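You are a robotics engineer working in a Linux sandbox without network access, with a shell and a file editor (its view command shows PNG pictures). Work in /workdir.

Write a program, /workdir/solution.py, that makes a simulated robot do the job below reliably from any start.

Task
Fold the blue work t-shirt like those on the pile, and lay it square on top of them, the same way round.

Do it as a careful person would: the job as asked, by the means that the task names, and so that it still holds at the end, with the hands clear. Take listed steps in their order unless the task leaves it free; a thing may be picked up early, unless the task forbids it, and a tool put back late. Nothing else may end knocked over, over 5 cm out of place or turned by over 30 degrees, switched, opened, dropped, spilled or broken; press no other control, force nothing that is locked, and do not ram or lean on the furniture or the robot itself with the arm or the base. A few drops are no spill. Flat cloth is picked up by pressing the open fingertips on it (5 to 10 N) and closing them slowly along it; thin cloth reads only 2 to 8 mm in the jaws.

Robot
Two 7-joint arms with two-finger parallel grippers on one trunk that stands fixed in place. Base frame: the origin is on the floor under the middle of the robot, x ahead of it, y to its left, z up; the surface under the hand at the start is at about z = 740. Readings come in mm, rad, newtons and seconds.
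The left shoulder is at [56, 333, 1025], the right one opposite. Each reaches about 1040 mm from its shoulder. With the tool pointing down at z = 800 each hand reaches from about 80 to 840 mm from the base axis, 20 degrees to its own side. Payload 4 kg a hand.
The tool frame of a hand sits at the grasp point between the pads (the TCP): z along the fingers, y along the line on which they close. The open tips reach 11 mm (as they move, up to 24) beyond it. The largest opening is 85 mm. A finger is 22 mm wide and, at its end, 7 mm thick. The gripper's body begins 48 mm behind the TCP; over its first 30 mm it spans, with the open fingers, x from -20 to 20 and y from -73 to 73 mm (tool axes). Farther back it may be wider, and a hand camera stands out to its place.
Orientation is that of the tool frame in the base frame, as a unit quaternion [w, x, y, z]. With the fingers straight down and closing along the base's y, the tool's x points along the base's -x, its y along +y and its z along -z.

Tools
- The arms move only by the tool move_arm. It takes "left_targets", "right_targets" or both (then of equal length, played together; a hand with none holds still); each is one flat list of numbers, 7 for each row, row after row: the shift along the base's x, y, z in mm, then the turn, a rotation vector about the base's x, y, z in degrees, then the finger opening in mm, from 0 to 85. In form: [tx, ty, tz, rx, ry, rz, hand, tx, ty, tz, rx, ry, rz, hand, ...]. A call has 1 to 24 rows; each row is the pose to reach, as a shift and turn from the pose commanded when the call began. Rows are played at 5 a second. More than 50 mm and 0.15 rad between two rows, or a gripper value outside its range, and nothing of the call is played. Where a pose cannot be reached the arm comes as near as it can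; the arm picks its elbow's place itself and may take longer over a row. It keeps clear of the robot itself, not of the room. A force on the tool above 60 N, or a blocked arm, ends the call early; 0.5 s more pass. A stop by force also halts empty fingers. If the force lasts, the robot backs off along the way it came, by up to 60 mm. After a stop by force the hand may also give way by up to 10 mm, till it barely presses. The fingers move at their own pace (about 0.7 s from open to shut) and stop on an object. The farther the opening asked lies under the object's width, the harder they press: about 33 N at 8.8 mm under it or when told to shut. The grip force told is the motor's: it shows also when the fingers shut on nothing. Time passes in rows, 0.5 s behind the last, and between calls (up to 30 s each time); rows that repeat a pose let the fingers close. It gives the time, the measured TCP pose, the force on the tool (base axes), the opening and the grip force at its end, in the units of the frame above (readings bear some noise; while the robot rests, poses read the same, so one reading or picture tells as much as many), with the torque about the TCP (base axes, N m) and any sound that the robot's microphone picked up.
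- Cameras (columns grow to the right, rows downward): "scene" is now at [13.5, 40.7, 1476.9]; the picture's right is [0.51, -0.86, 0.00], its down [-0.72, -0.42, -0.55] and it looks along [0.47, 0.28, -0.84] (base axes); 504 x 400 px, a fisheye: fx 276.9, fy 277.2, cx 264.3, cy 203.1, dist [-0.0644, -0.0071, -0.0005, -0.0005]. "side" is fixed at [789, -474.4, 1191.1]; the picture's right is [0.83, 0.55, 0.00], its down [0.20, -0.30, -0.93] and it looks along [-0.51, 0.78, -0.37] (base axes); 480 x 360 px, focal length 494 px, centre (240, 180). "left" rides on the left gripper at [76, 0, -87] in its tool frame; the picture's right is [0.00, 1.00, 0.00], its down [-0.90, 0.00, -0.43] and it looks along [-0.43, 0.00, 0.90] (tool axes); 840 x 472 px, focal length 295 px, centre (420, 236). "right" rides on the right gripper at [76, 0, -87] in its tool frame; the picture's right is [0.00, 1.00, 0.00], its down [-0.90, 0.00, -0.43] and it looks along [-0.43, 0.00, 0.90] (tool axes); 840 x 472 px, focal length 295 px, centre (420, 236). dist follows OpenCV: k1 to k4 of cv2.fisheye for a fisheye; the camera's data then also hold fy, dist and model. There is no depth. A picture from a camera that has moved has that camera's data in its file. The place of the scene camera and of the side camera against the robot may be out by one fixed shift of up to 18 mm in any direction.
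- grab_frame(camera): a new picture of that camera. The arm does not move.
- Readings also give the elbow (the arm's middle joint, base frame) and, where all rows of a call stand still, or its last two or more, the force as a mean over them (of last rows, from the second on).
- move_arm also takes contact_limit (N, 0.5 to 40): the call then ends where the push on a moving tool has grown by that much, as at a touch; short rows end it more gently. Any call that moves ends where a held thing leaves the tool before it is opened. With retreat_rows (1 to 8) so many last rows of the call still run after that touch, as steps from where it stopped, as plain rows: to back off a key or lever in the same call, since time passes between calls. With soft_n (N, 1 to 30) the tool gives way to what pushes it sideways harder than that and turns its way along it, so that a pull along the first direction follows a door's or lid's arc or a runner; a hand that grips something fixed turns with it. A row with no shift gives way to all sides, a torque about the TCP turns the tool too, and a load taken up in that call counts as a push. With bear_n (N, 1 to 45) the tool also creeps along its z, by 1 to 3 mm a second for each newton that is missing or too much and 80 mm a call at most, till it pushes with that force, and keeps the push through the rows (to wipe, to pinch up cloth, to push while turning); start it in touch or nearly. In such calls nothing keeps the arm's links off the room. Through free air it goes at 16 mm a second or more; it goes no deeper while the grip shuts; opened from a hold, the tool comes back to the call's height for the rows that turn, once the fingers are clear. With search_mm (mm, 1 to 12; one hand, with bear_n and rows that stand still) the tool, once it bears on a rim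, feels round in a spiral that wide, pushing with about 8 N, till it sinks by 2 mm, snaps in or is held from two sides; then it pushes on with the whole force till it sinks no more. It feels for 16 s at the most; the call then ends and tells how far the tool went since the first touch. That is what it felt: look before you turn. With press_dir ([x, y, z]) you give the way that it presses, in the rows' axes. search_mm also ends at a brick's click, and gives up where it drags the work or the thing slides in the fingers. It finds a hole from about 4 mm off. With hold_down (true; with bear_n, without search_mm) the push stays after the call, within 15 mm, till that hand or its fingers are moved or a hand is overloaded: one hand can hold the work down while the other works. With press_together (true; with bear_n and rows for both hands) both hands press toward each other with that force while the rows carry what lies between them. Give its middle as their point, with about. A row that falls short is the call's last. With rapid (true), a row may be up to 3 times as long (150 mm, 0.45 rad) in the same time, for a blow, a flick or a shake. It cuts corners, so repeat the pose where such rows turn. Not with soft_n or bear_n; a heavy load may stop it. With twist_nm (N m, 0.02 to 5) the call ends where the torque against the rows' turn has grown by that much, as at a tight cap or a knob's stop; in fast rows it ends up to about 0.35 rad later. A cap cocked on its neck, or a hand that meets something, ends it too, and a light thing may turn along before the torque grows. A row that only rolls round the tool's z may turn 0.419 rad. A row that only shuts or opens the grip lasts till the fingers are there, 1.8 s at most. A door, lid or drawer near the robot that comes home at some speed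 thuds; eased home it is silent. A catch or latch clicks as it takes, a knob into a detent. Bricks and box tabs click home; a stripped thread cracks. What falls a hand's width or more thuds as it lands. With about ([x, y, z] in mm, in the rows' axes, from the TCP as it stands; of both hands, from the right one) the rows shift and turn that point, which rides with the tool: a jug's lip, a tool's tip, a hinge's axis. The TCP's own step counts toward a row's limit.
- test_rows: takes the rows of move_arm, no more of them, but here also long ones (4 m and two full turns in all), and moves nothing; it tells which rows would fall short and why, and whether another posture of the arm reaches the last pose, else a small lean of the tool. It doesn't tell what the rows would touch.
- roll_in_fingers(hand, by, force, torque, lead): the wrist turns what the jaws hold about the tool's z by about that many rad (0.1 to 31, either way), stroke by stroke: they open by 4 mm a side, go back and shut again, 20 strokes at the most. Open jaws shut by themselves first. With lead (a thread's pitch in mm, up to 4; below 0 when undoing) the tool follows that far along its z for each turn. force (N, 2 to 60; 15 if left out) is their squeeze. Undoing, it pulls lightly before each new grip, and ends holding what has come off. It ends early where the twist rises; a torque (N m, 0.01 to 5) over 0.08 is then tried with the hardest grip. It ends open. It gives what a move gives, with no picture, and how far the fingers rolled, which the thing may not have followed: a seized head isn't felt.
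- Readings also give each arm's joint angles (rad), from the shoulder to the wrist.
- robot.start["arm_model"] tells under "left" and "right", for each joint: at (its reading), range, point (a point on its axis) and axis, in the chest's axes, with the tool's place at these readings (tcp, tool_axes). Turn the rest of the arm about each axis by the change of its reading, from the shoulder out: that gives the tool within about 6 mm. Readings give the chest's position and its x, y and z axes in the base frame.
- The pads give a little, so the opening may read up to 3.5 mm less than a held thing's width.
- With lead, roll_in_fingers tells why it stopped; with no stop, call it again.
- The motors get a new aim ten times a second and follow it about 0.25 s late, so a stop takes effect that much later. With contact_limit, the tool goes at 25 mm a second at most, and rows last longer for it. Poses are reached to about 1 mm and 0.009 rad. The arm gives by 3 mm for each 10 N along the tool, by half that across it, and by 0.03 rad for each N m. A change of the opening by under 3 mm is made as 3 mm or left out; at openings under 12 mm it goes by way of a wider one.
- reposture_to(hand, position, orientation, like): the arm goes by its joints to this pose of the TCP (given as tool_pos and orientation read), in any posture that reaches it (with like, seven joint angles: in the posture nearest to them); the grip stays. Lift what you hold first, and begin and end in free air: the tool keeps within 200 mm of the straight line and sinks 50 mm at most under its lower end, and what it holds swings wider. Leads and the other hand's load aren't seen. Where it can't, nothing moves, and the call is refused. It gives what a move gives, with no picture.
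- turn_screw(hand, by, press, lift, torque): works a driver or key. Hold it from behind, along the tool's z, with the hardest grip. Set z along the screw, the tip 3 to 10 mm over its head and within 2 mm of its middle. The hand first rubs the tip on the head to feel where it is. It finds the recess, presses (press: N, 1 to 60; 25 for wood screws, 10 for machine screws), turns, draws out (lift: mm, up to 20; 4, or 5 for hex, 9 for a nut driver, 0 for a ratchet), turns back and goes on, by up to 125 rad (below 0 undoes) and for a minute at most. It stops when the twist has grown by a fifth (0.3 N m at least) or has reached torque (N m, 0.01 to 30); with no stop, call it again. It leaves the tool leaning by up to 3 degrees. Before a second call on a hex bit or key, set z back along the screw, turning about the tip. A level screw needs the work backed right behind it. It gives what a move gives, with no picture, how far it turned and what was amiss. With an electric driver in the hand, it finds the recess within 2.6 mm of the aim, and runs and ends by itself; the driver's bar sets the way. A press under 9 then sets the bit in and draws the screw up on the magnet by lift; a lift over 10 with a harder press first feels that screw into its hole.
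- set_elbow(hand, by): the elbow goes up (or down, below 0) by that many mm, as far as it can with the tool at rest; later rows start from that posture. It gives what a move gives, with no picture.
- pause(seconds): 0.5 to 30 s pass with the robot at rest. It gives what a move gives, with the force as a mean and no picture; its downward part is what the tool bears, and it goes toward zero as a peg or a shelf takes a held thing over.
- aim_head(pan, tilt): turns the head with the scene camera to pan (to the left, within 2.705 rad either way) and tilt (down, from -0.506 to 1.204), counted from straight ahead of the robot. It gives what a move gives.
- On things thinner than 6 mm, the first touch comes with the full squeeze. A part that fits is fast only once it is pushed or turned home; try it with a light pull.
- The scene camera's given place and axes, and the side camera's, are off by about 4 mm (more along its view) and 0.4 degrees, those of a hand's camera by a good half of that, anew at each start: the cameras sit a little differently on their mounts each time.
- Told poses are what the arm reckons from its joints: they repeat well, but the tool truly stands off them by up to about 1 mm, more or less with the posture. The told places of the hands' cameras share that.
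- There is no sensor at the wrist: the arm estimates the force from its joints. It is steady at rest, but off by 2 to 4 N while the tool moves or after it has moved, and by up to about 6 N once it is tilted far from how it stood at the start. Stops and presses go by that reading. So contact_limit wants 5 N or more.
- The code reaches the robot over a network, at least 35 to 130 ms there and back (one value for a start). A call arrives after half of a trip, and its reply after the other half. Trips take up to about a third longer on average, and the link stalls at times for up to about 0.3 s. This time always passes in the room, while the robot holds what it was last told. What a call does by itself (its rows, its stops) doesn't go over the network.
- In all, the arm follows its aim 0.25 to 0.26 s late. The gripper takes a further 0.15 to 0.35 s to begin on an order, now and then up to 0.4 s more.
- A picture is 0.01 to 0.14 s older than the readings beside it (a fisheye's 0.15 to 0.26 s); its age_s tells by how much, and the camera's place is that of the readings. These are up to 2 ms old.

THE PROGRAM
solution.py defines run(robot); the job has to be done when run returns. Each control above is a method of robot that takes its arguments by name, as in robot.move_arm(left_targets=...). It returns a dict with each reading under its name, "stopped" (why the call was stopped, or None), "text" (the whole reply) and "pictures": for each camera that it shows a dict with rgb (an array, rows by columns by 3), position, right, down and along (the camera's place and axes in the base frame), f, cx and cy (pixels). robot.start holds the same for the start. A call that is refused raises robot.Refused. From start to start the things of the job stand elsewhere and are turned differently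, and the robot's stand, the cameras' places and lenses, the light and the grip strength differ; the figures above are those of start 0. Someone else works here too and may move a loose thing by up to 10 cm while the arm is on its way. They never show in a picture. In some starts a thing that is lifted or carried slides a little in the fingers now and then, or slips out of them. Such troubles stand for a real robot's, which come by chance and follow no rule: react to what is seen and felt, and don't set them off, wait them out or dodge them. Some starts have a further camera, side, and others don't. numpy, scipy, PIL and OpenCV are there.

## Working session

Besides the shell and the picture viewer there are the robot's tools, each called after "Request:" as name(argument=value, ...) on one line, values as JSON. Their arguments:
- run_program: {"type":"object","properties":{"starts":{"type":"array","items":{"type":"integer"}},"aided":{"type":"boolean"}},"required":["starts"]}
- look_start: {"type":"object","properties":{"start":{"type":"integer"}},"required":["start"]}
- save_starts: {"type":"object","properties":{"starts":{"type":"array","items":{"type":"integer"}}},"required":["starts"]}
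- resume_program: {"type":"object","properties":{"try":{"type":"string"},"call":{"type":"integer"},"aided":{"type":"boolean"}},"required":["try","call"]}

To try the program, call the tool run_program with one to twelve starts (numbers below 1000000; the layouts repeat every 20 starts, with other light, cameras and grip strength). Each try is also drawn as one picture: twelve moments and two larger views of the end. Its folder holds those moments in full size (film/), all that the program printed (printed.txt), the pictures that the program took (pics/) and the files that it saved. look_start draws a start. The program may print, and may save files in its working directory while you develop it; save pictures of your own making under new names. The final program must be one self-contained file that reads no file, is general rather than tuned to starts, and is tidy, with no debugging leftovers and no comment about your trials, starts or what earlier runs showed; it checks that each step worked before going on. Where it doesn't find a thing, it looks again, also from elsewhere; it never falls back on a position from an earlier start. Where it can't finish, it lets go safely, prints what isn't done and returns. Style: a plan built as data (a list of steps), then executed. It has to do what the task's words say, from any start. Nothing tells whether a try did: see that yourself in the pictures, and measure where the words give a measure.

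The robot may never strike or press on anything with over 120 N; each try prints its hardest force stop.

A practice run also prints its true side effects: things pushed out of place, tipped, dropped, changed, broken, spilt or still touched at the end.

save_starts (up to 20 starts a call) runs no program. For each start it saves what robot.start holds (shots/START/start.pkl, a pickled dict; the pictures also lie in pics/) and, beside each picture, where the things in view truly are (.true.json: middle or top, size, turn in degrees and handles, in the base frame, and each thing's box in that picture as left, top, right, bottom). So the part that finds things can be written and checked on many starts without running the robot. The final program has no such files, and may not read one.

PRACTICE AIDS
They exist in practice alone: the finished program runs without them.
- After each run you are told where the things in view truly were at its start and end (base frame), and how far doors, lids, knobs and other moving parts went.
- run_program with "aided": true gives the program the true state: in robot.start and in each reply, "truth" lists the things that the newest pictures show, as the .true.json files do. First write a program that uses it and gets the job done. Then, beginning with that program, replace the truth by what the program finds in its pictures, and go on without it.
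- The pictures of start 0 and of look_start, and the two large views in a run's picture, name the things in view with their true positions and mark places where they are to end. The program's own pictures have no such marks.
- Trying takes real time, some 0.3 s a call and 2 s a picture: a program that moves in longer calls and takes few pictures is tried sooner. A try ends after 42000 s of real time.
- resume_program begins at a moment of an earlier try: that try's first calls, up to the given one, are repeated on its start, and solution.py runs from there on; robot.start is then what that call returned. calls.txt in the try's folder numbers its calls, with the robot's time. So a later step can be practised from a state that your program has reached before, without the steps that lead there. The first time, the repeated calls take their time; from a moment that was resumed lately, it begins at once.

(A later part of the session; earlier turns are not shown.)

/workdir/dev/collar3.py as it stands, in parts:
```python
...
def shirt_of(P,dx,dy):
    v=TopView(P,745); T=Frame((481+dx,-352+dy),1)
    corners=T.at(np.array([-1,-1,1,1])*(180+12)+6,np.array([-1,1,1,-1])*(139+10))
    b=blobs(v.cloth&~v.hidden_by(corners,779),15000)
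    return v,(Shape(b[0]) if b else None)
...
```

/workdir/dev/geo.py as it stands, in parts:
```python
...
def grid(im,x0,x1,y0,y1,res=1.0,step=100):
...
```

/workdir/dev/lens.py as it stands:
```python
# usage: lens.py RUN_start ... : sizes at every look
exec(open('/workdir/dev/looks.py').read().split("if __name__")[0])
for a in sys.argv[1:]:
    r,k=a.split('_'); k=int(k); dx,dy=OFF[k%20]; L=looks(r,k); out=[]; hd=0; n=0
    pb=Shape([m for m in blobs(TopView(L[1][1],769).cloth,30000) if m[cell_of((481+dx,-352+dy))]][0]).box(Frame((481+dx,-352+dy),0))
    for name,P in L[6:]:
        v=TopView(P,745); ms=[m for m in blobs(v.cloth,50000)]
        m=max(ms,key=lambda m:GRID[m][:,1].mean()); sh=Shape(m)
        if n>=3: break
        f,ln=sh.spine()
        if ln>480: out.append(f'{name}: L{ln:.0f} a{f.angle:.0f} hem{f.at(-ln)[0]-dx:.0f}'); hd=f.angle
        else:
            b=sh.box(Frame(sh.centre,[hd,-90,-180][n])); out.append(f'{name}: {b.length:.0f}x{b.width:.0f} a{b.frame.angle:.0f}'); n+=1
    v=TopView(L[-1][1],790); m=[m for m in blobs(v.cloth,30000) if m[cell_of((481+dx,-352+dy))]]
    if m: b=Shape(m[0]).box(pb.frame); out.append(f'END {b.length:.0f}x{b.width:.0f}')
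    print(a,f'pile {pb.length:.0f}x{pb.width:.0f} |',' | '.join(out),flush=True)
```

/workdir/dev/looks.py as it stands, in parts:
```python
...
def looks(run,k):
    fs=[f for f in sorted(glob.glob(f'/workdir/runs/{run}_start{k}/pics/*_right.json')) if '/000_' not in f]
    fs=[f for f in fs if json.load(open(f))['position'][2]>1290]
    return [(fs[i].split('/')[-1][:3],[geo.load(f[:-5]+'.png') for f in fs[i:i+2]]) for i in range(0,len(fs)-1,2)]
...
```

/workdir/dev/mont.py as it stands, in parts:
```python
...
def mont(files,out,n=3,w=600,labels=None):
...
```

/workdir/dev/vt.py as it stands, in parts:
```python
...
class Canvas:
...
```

View /workdir/v/m.png

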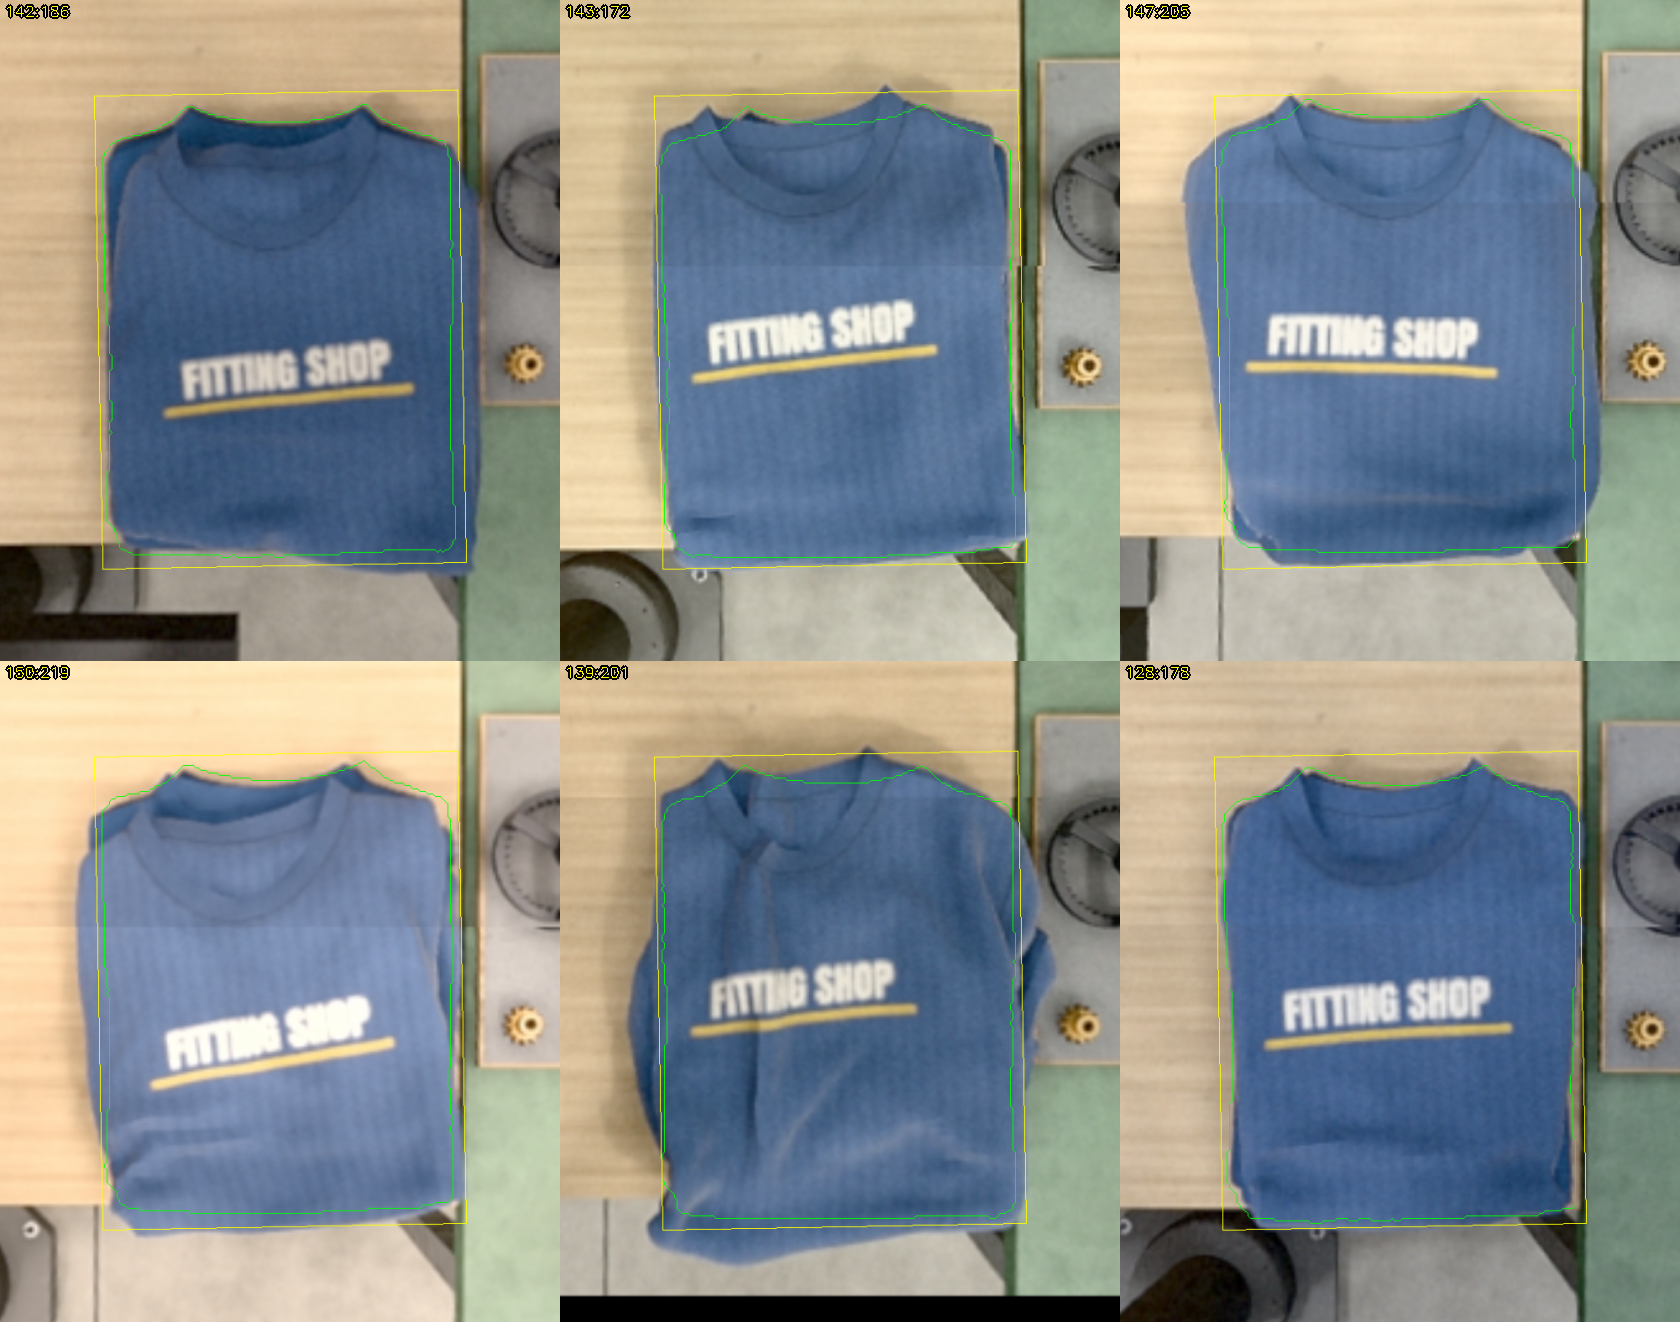

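```bash
cd /workdir && PAD=1 python3 dev/looks.py 035 8 245 139:4:12 147:4:12 142:4:12 150:4:12 143:4:12 128:4:12; python3 dev/lens.py 035_139 035_147 035_142 035_150 035_143 035_128
```

```text
035_139 pile 357x278 | 091: L649 a-5 hem337 | 112: L667 a-4 hem317 | 130: 355x283 a0 | 143: 360x290 a-89 | 156: 369x283 a-177 | END 388x308
035_147 pile 358x276 | 089: L662 a3 hem327 | 108: L661 a0 hem320 | 127: 334x270 a1 | 140: 332x273 a-89 | 153: 343x266 a-178 | END 370x303
035_142 pile 356x273 | 096: L649 a-11 hem315 | 116: L651 a-10 hem310 | 139: 315x272 a-10 | 151: 326x279 a-88 | 163: 325x279 a-179 | END 352x290
035_150 pile 357x274 | 093: L647 a-4 hem304 | 104: L657 a-3 hem338 | 124: L660 a-3 hem332 | 141: 338x276 a-3 | 155: 335x281 a-88 | 167: 357x274 a-174 | END 360x293
035_143 pile 358x275 | 088: L662 a-1 hem319 | 108: L674 a-3 hem303 | 125: 351x261 a2 | 137: 355x266 a-87 | 149: 363x258 a-176 | END 370x276
035_128 pile 359x272 | 096: L658 a-1 hem328 | 115: L658 a-3 hem326 | 131: 348x249 a-1 | 144: 350x254 a-87 | 156: 356x248 a-177 | END 365x269
```

View /workdir/v/m.png

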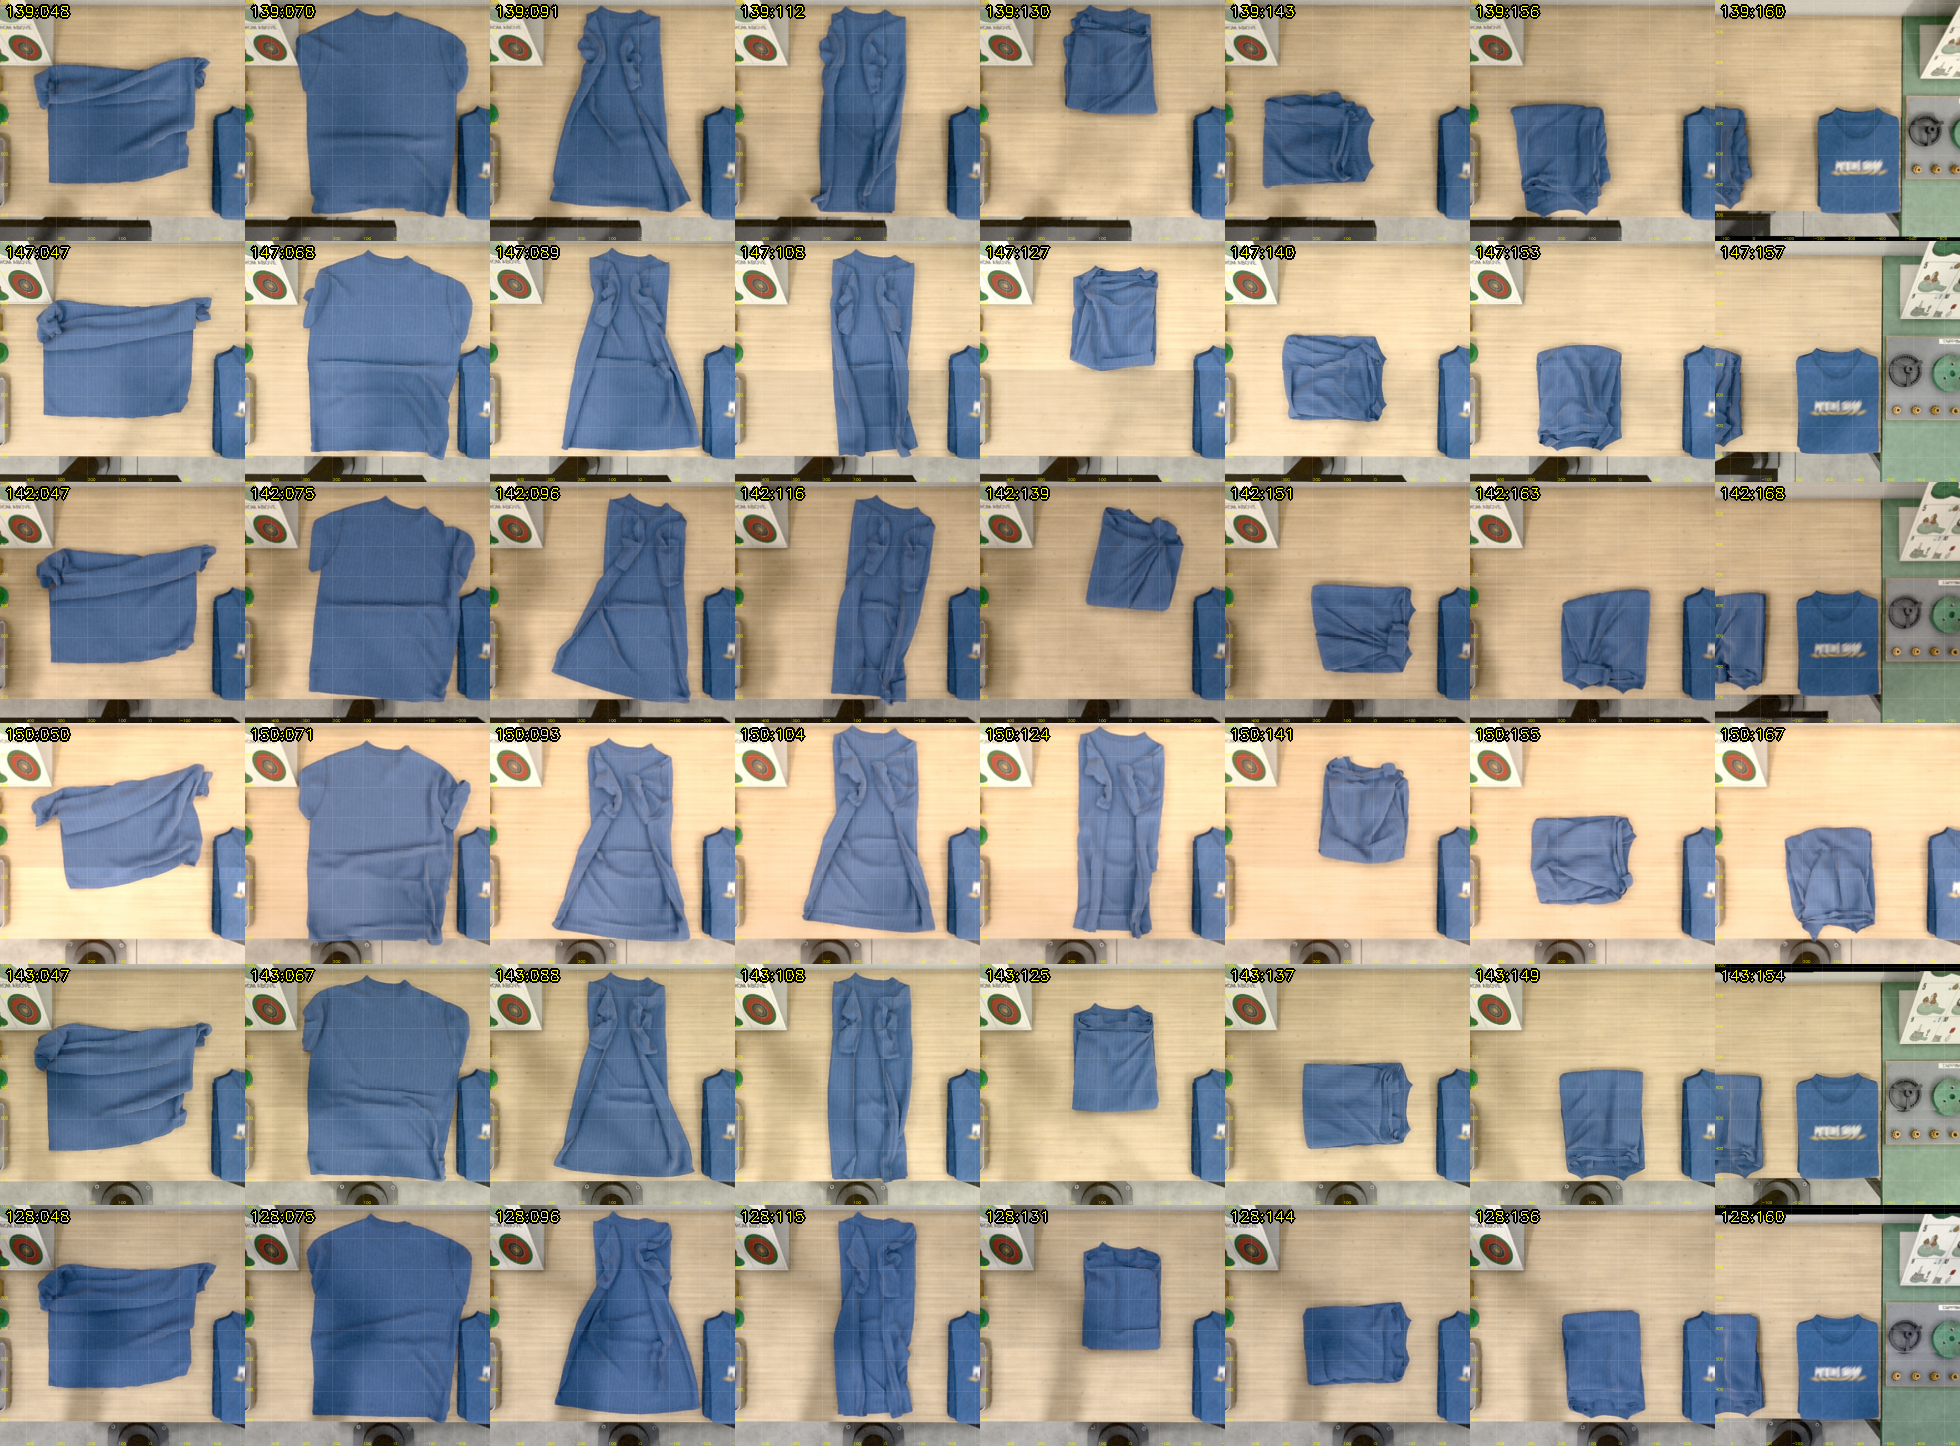

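```bash
cd /workdir && cat > dev/zoom.py <<'EOF'
# usage: zoom.py cols width RUN_k:i[,i..] ... : looks around the shirt
exec(open('/workdir/dev/collar3.py').read().split("if __name__=='__main__':\n  ims")[0])
n,w=int(sys.argv[1]),int(sys.argv[2]); ims=[];lab=[]
for a in sys.argv[3:]:
    a,ii=a.split(':'); r,k=a.split('_'); k=int(k); dx,dy=OFF[k%20]; L=looks(r,k)
    for i in map(int,ii.split(',')):
        v,s=shirt_of(L[i][1],dx,dy); y=round((s.centre[1]-dy)/10)*10; H=int(os.environ.get('H',220))
        c=Canvas(v.rgb,260+dx,1010+dx,y-H+dy,y+H+dy,0.8,0.7)
        ims.append(geo.grid(c.im[:,:,::-1],260,1010,y-H,y+H,0.8)); lab.append(f'{k}:{L[i][0]}')
mont(ims,'/workdir/v/m.png',n,w,lab)
EOF
python3 dev/zoom.py 6 325 035_139:7,8,10 035_147:7,8,10 035_142:7,8,10 035_150:8,9,11 035_143:7,8,10 035_128:7,8,10
```

```text
(no output)
```

View /workdir/v/m.png

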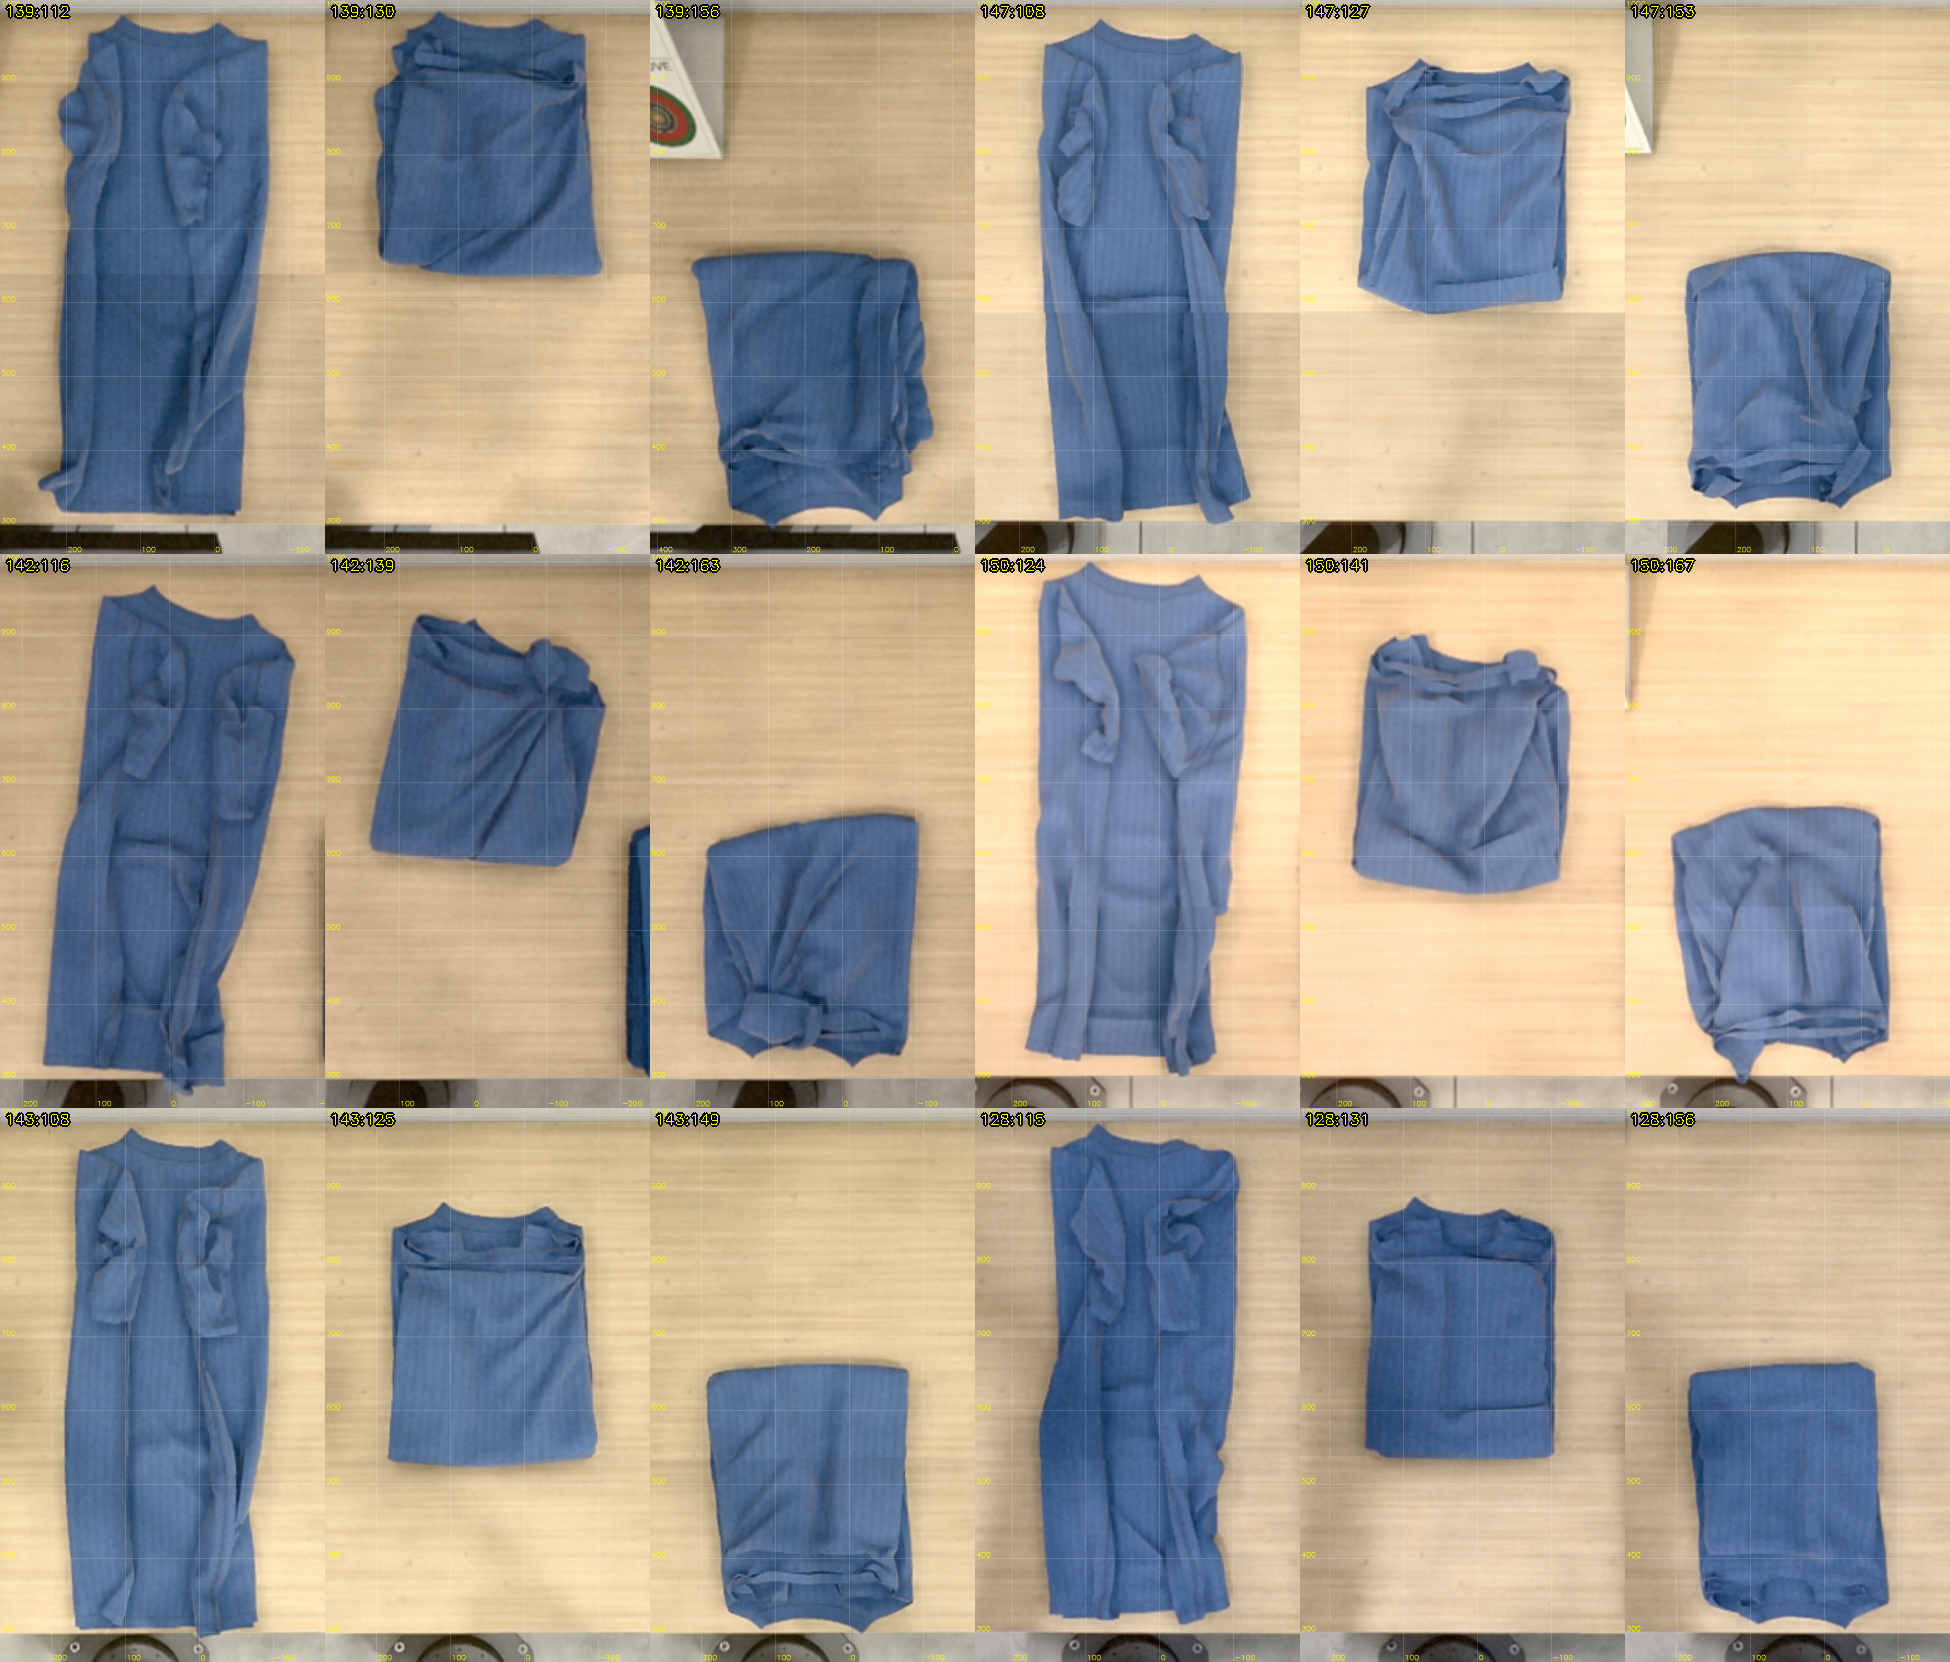

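```bash
cd /workdir && sed -n 88,112p runs/035_start147/calls.txt | cut -c1-330
```

```text
88 195.8 s grab_frame
89 202.0 s move_arm
90 202.0 s grab_frame
91 202.2 s grab_frame
92 204.5 s move_arm
93 205.6 s move_arm
94 213.2 s move_arm
95 214.6 s move_arm
96 220.1 s move_arm
97 220.9 s move_arm
98 222.2 s move_arm
99 224.4 s move_arm
100 230.6 s move_arm
101 232.8 s move_arm
102 232.8 s grab_frame
103 234.0 s move_arm
104 234.1 s grab_frame
105 240.1 s move_arm
106 242.2 s move_arm
107 242.3 s grab_frame
108 242.5 s grab_frame
109 243.8 s move_arm
110 244.9 s move_arm
111 249.3 s move_arm
112 251.0 s move_arm
```

```bash
cd /workdir && python3 dev/collar3.py 035_139 035_147 035_142 035_150 035_143 035_128; H=360 python3 dev/zoom.py 4 480 035_139:4,5 035_147:4,5 035_142:4,5 035_150:4,5 035_143:4,5 035_128:4,5; python3 dev/lens.py 033_120 033_121 033_124 033_138 033_146 033_155
```

```text
035_139 c 16 (w64 s42) -> 22 (w64 s48) | before [279. 278.] [267. 276.] | edges [142. 107.] [158. 107.] [137. 112.] [149. 117.] | collar off middle 4
035_147 c 12 (w62 s49) -> 16 (w62 s44) | before [270. 275.] [266. 270.] | edges [145. 112.] [138. 112.] [131. 112.] [142. 113.] | collar off middle -0
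035_142 c -34 (w64 s54) -> -30 (w62 s54) | before [261. 273.] [260. 257.] | edges [101. 156.] [101. 157.] [102. 160.] [ 99. 161.] | collar off middle -2
035_150 c 0 (w66 s52) -> 6 (w70 s50) | before [271. 275.] [272. 256.] | edges [137. 135.] [132. 140.] [126. 141.] [118. 145.] | collar off middle 5
035_143 c 12 (w62 s57) -> 18 (w60 s48) | before [266. 272.] [268. 263.] | edges [148. 106.] [144. 107.] [136. 112.] [135. 120.] | collar off middle -3
035_128 c 12 (w56 s41) -> 18 (w56 s38) | before [264. 269.] [248. 265.] | edges [137. 118.] [130. 117.] [123. 120.] [118. 119.] | collar off middle 8
033_120 pile 358x275 | 091: L650 a-3 hem332 | 111: L658 a-5 hem321 | 129: 345x267 a-1 | 141: 346x271 a-89 | 153: 354x264 a-176 | END 368x282
033_121 pile 358x274 | 092: L614 a-5 hem288 | 103: L655 a-6 hem327 | 124: L657 a-7 hem324 | 142: 344x252 a-6 | 155: 351x260 a-88 | 167: 357x252 a-176 | END 374x274
033_124 pile 358x276 | 090: L630 a-9 hem339 | 110: L631 a-12 hem337 | 126: 353x266 a-9 | 139: 362x270 a-89 | 151: 370x266 a-178 | END 358x288
033_138 pile 357x276 | 090: L658 a-4 hem335 | 110: L667 a-6 hem322 | 130: 344x264 a-3 | 144: 350x269 a-88 | 156: 354x262 a-178 | END 365x272
033_146 pile 358x279 | 093: L637 a-1 hem299 | 104: L669 a-3 hem328 | 124: L680 a-4 hem316 | 144: 344x250 a-4 | 158: 358x249 a-90 | 170: 351x256 a-178 | END 374x278
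033_155 pile 360x283 | 095: L529 a-1 hem287 | 106: L682 a-2 hem289 | 126: L682 a-1 hem291 | 144: 342x251 a-1 | 158: 346x258 a-89 | 170: 351x248 a-178 | END 360x284
```

View /workdir/v/m.png

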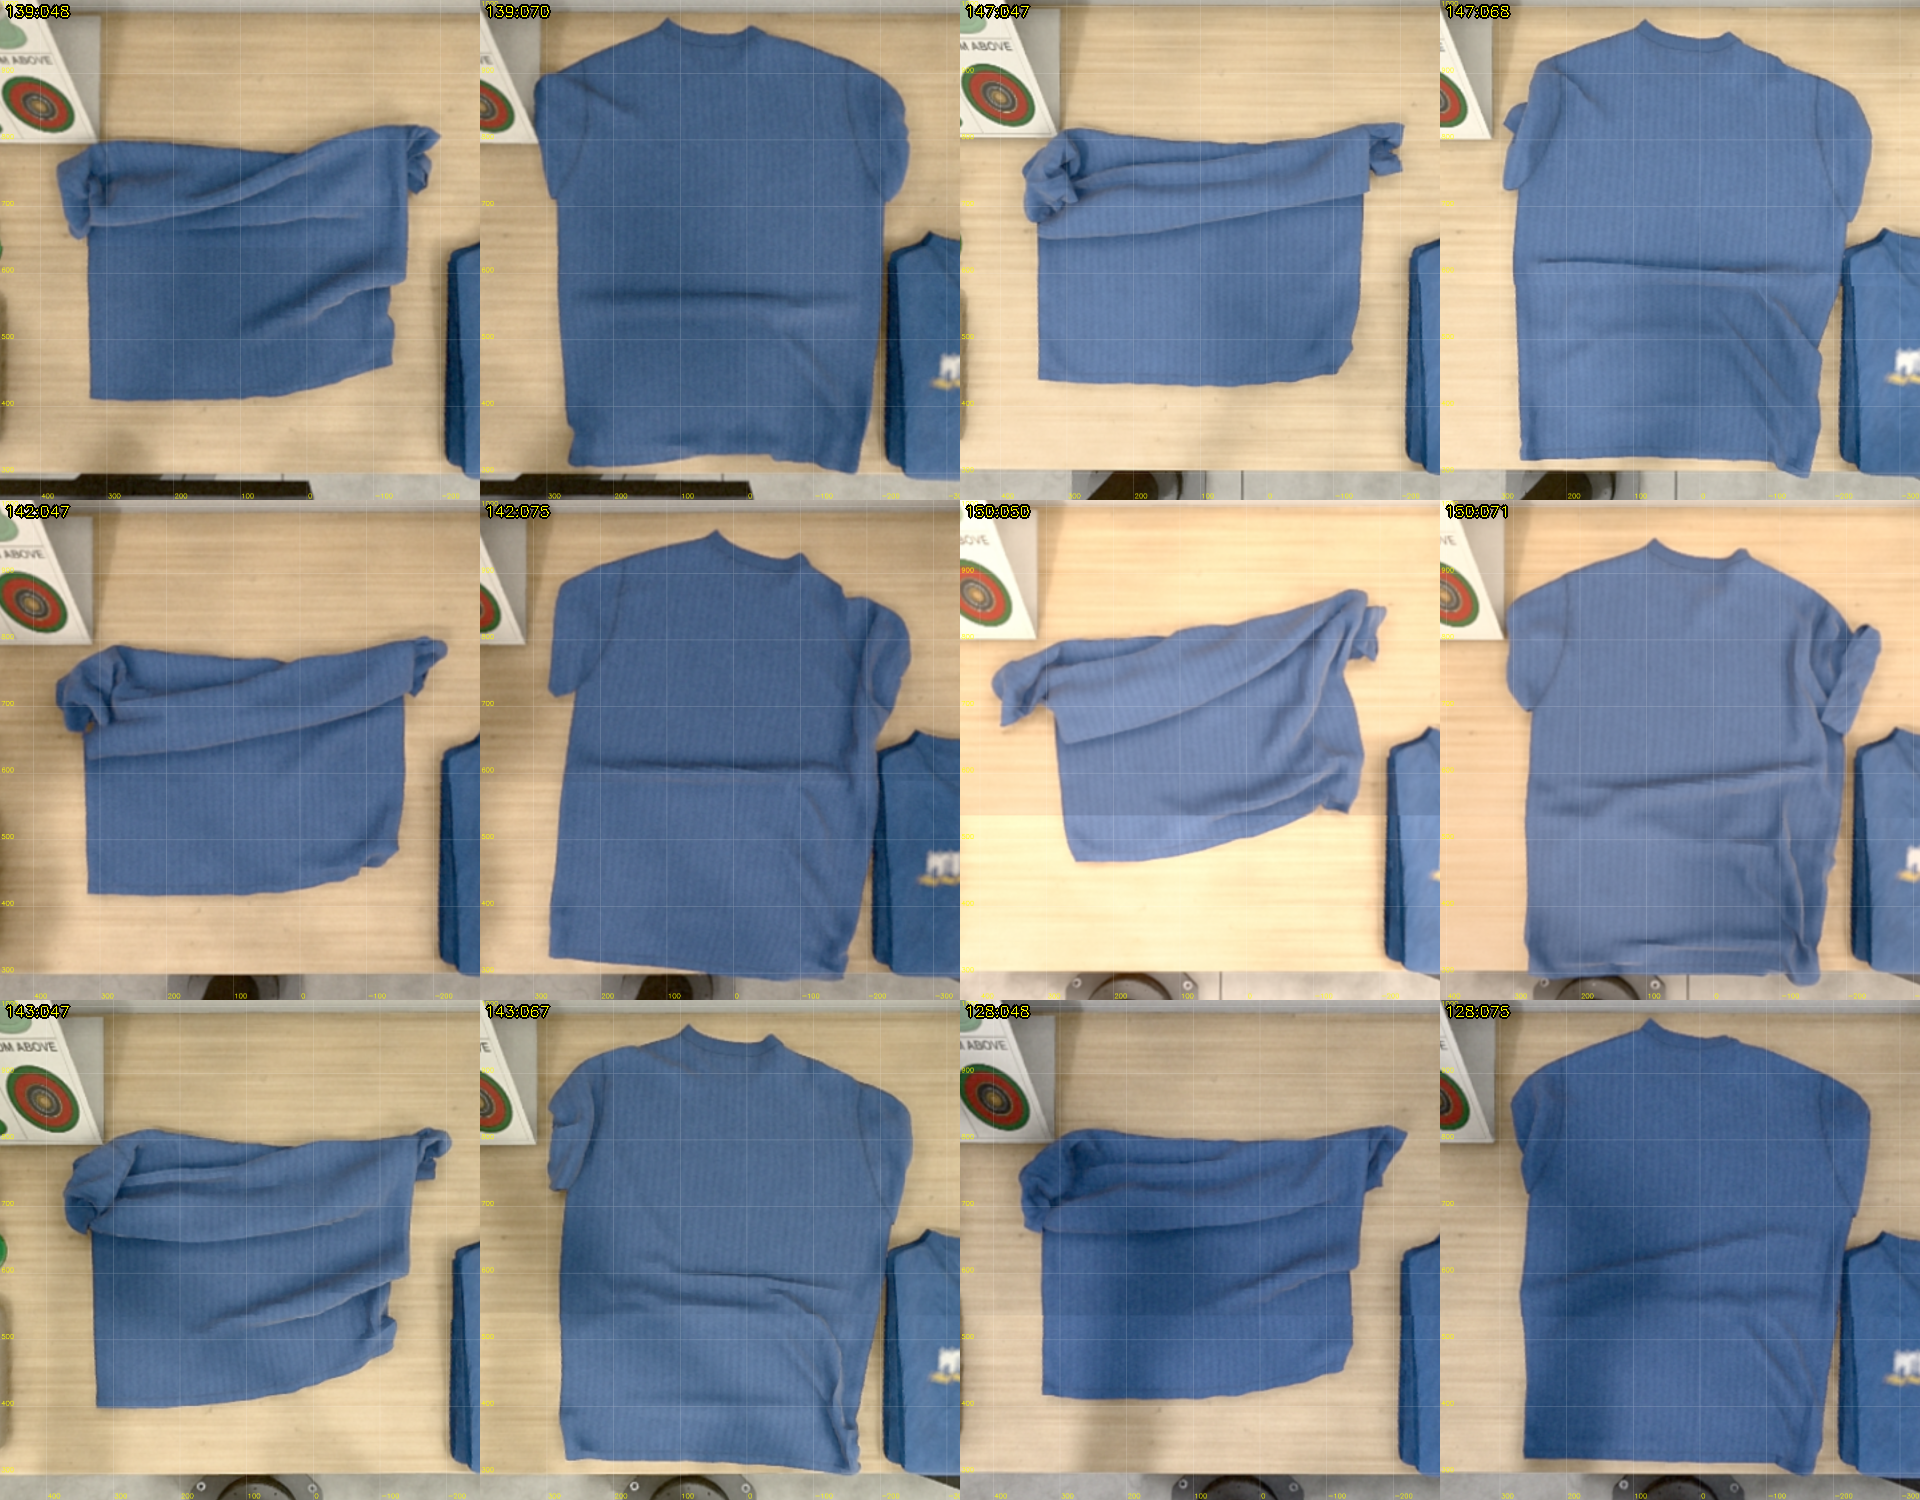

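```bash
cd /workdir && cat src/dev_tail.py; ls dev; cat dev/geo.py | head -60; grep -n grab runs/035_start150/calls.txt | awk '{printf "%s:%s ", $2, $1}' | cut -c1-10 >/dev/null; sed -n 100,124p runs/035_start150/calls.txt | tr '\n' ';'; ls runs/035_start150/pics | grep png | tr '\n' ' '
```

```text
# ======================= development only =======================
import time as _time, traceback as _tb
_LOG = open("log.txt", "w")
def print(*a):
    _LOG.write(" ".join(str(np.round(x, 1).tolist() if isinstance(x, (np.ndarray, float, np.floating)) else x) for x in a) + "\n"); _LOG.flush()
class _Spy:
    def __init__(s, robot):
        s._r, s.start, s.Refused, s._n, s._t = robot, robot.start, robot.Refused, 0, _time.time()
    def __getattr__(s, name):
        def call(**kw):
            import sys
            f, names = sys._getframe(1), []
            while f and len(names) < 2:
                if f.f_code.co_name not in ("_play", "move", "<genexpr>", "call", "picture", "set_fingers", "<dictcomp>", "press", "shut_slowly", "_call", "take"): names.append(f.f_code.co_name)
                f = f.f_back
            if names[-1] == "lay_on_pile" and not getattr(_Spy, "aimed", 0):
                _Spy.aimed = 1; s._r.aim_head(pan=-0.65, tilt=0.6); s._n += 1
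            r = getattr(s._r, name)(**kw); s._n += 1
            if name == "grab_frame":
                for t in r.get("truth", []) or []:
                    if "work" in t["name"] and r["pictures"][kw["camera"]]["along"][0] > 0 and r["pictures"][kw["camera"]]["position"][2] > 1300:
                        print("     truth", {k: np.round(v).astype(int).tolist() for k, v in t.items() if k in ("centre", "size", "own_corners", "neck", "top_z", "yaw")}, t.get("lies_open"), "pic", s._n)
                return r
            out = f"{s._n} [{names[1] if len(names) > 1 else ''}.{names[0]}] real {_time.time() - s._t:.0f} t {r['t']:.1f} " + ("TOUCH" if "changed by" in (r["stopped"] or "") else (r["stopped"] or "")[:80])
            for h in HANDS:
                if h + "_targets" in kw or kw.get("hand") == h:
                    w, x, y, z = r[h + "_orientation"]; R = Rotation.from_quat([x, y, z, w])
                    out += f" | {h[0]} {np.round(np.array(r[h + '_tool_pos']) + R.apply([0, 0, TIP])).astype(int).tolist()} lean {np.degrees(np.arccos(min(1, -R.apply([0, 0, 1])[2]))):.0f} F {r[h + '_wrist_force']} w {r[h + '_grip_width']} g {r[h + '_finger_force']}"
                    j = r[h + "_joint angles"]
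                    if max(abs(j[0]), abs(j[2]), abs(j[4]), abs(j[6]) - 0.8) > 2 or j[1] < -0.5: out += f" J {np.round(j, 1).tolist()}"
            extra = [l for l in r["text"].split("\n") if "short" in l or "sound" in l or "microphone" in l or "could not" in l]
            print(out, *(extra or ()))
            if names[0] == "carry" and kw["left_targets"][-7:] == kw["left_targets"][-14:-7]: s._r.grab_frame(camera="scene"); s._n += 1
            return r
        return call
_run = run
def run(robot):
    p = list(robot.start["left_tool_pos"]) + list(robot.start["right_tool_pos"])
    k = min(_POSES, key=lambda k: sum(abs(a - b) for a, b in zip(_POSES[k], p)), default=None)
    globals().update(VARIANTS.get(k, {}))
    print("variant", k, VARIANTS.get(k))
    try:
        _run(_Spy(robot))
    except Exception:
        print(_tb.format_exc())
build.sh
checks.py
cmp.py
collar.py
collar2.py
collar3.py
dry.py
e1.py
e10.py
e11.py
e2.py
e3.py
e4.py
e5.py
e6.py
e7.py
e8.py
e9.py
ends.py
geo.py
ghost.py
lays.py
lens.py
lg.sh
lib0.py
lib1.py
lib2.py
lib3.py
looks.py
mk.sh
mont.py
o1.py
pilelook.py
prof.py
room.py
seq.py
slant.py
spine.py
stages.py
stand.py
views.py
vt.py
wid.py
zoom.py
import json,cv2,numpy as np,pickle
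def load(png):
    c=json.load(open(png[:-4]+'.json'))
    for k in ('position','right','down','along'): c[k]=np.array(c[k],float)
    c['rgb']=cv2.imread(png)[:,:,::-1].copy()
    return c
def project(c,P):
    d=np.asarray(P,float)-c['position']
    x,y,z=d@c['right'],d@c['down'],d@c['along']
    if c.get('model')=='fisheye':
        r=np.hypot(x,y)+1e-9;th=np.arctan2(r,z);k=c['dist']
        td=th*(1+k[0]*th**2+k[1]*th**4+k[2]*th**6+k[3]*th**8)
        return np.stack([c['cx']+c['f']*td*x/r,c['cy']+c['fy']*td*y/r],-1)
    z=np.maximum(z,1e-3)
    return np.stack([c['cx']+c['f']*x/z,c['cy']+c['f']*y/z],-1)
def ortho(c,x0,x1,y0,y1,z=742,res=1.0):
    xs=np.arange(x1,x0,-res);ys=np.arange(y1,y0,-res)
    X,Y=np.meshgrid(xs,ys,indexing='ij')
    uv=project(c,np.stack([X,Y,X*0+z],-1)).astype(np.float32)
    return cv2.remap(c['rgb'],uv[...,0],uv[...,1],cv2.INTER_CUBIC)
def grid(im,x0,x1,y0,y1,res=1.0,step=100):
    im=np.ascontiguousarray(im[:,:,::-1]);o=im.copy()
    for x in range(int(np.ceil(x0/step))*step,int(x1),step):
        r=int((x1-x)/res);cv2.line(o,(0,r),(im.shape[1],r),(255,255,255),1)
    for y in range(int(np.ceil(y0/step))*step,int(y1),step):
        q=int((y1-y)/res);cv2.line(o,(q,0),(q,im.shape[0]),(255,255,255),1)
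    im=cv2.addWeighted(im,0.75,o,0.25,0)
    for x in range(int(np.ceil(x0/step))*step,int(x1),step):
        cv2.putText(im,str(x),(2,int((x1-x)/res)-2),0,0.4,(0,255,255),1)
    for y in range(int(np.ceil(y0/step))*step,int(y1),step):
        cv2.putText(im,str(y),(int((y1-y)/res)+2,im.shape[0]-4),0,0.4,(0,255,255),1)
    return im
100 209.8 s move_arm;101 209.8 s grab_frame;102 216.2 s move_arm;103 216.3 s grab_frame;104 216.4 s grab_frame;105 218.1 s move_arm;106 219.2 s move_arm;107 222.3 s move_arm;108 223.7 s move_arm;109 229.2 s move_arm;110 230.5 s move_arm;111 231.7 s move_arm;112 233.8 s move_arm;113 239.2 s move_arm;114 239.2 s grab_frame;115 240.4 s move_arm;116 240.4 s grab_frame;117 246.6 s move_arm;118 247.5 s move_arm;119 247.6 s grab_frame;120 247.7 s grab_frame;121 249.0 s move_arm;122 250.2 s move_arm;123 254.3 s move_arm;124 256.1 s move_arm;000_left.png 000_right.png 000_scene.png 000_side.png 006_right.png 008_right.png 015_right.png 017_right.png 019_right.png 022_right.png 028_right.png 031_right.png 034_left.png 035_right.png 050_right.png 052_right.png 055_left.png 056_right.png 071_right.png 073_right.png 076_left.png 077_right.png 093_right.png 095_right.png 097_right.png 104_right.png 107_right.png 109_left.png 110_right.png 124_right.png 126_right.png 129_left.png 130_right.png 141_right.png 143_right.png 147_left.png 148_right.png 155_right.png 157_right.png 159_left.png 160_right.png 167_right.png 169_right.png 171_right.png 173_right.png 180_right.png 182_right.png 184_right.png 187_right.png 190_left.png 191_right.png 210_right.png 212_right.png 219_right.png 221_right.png 
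```

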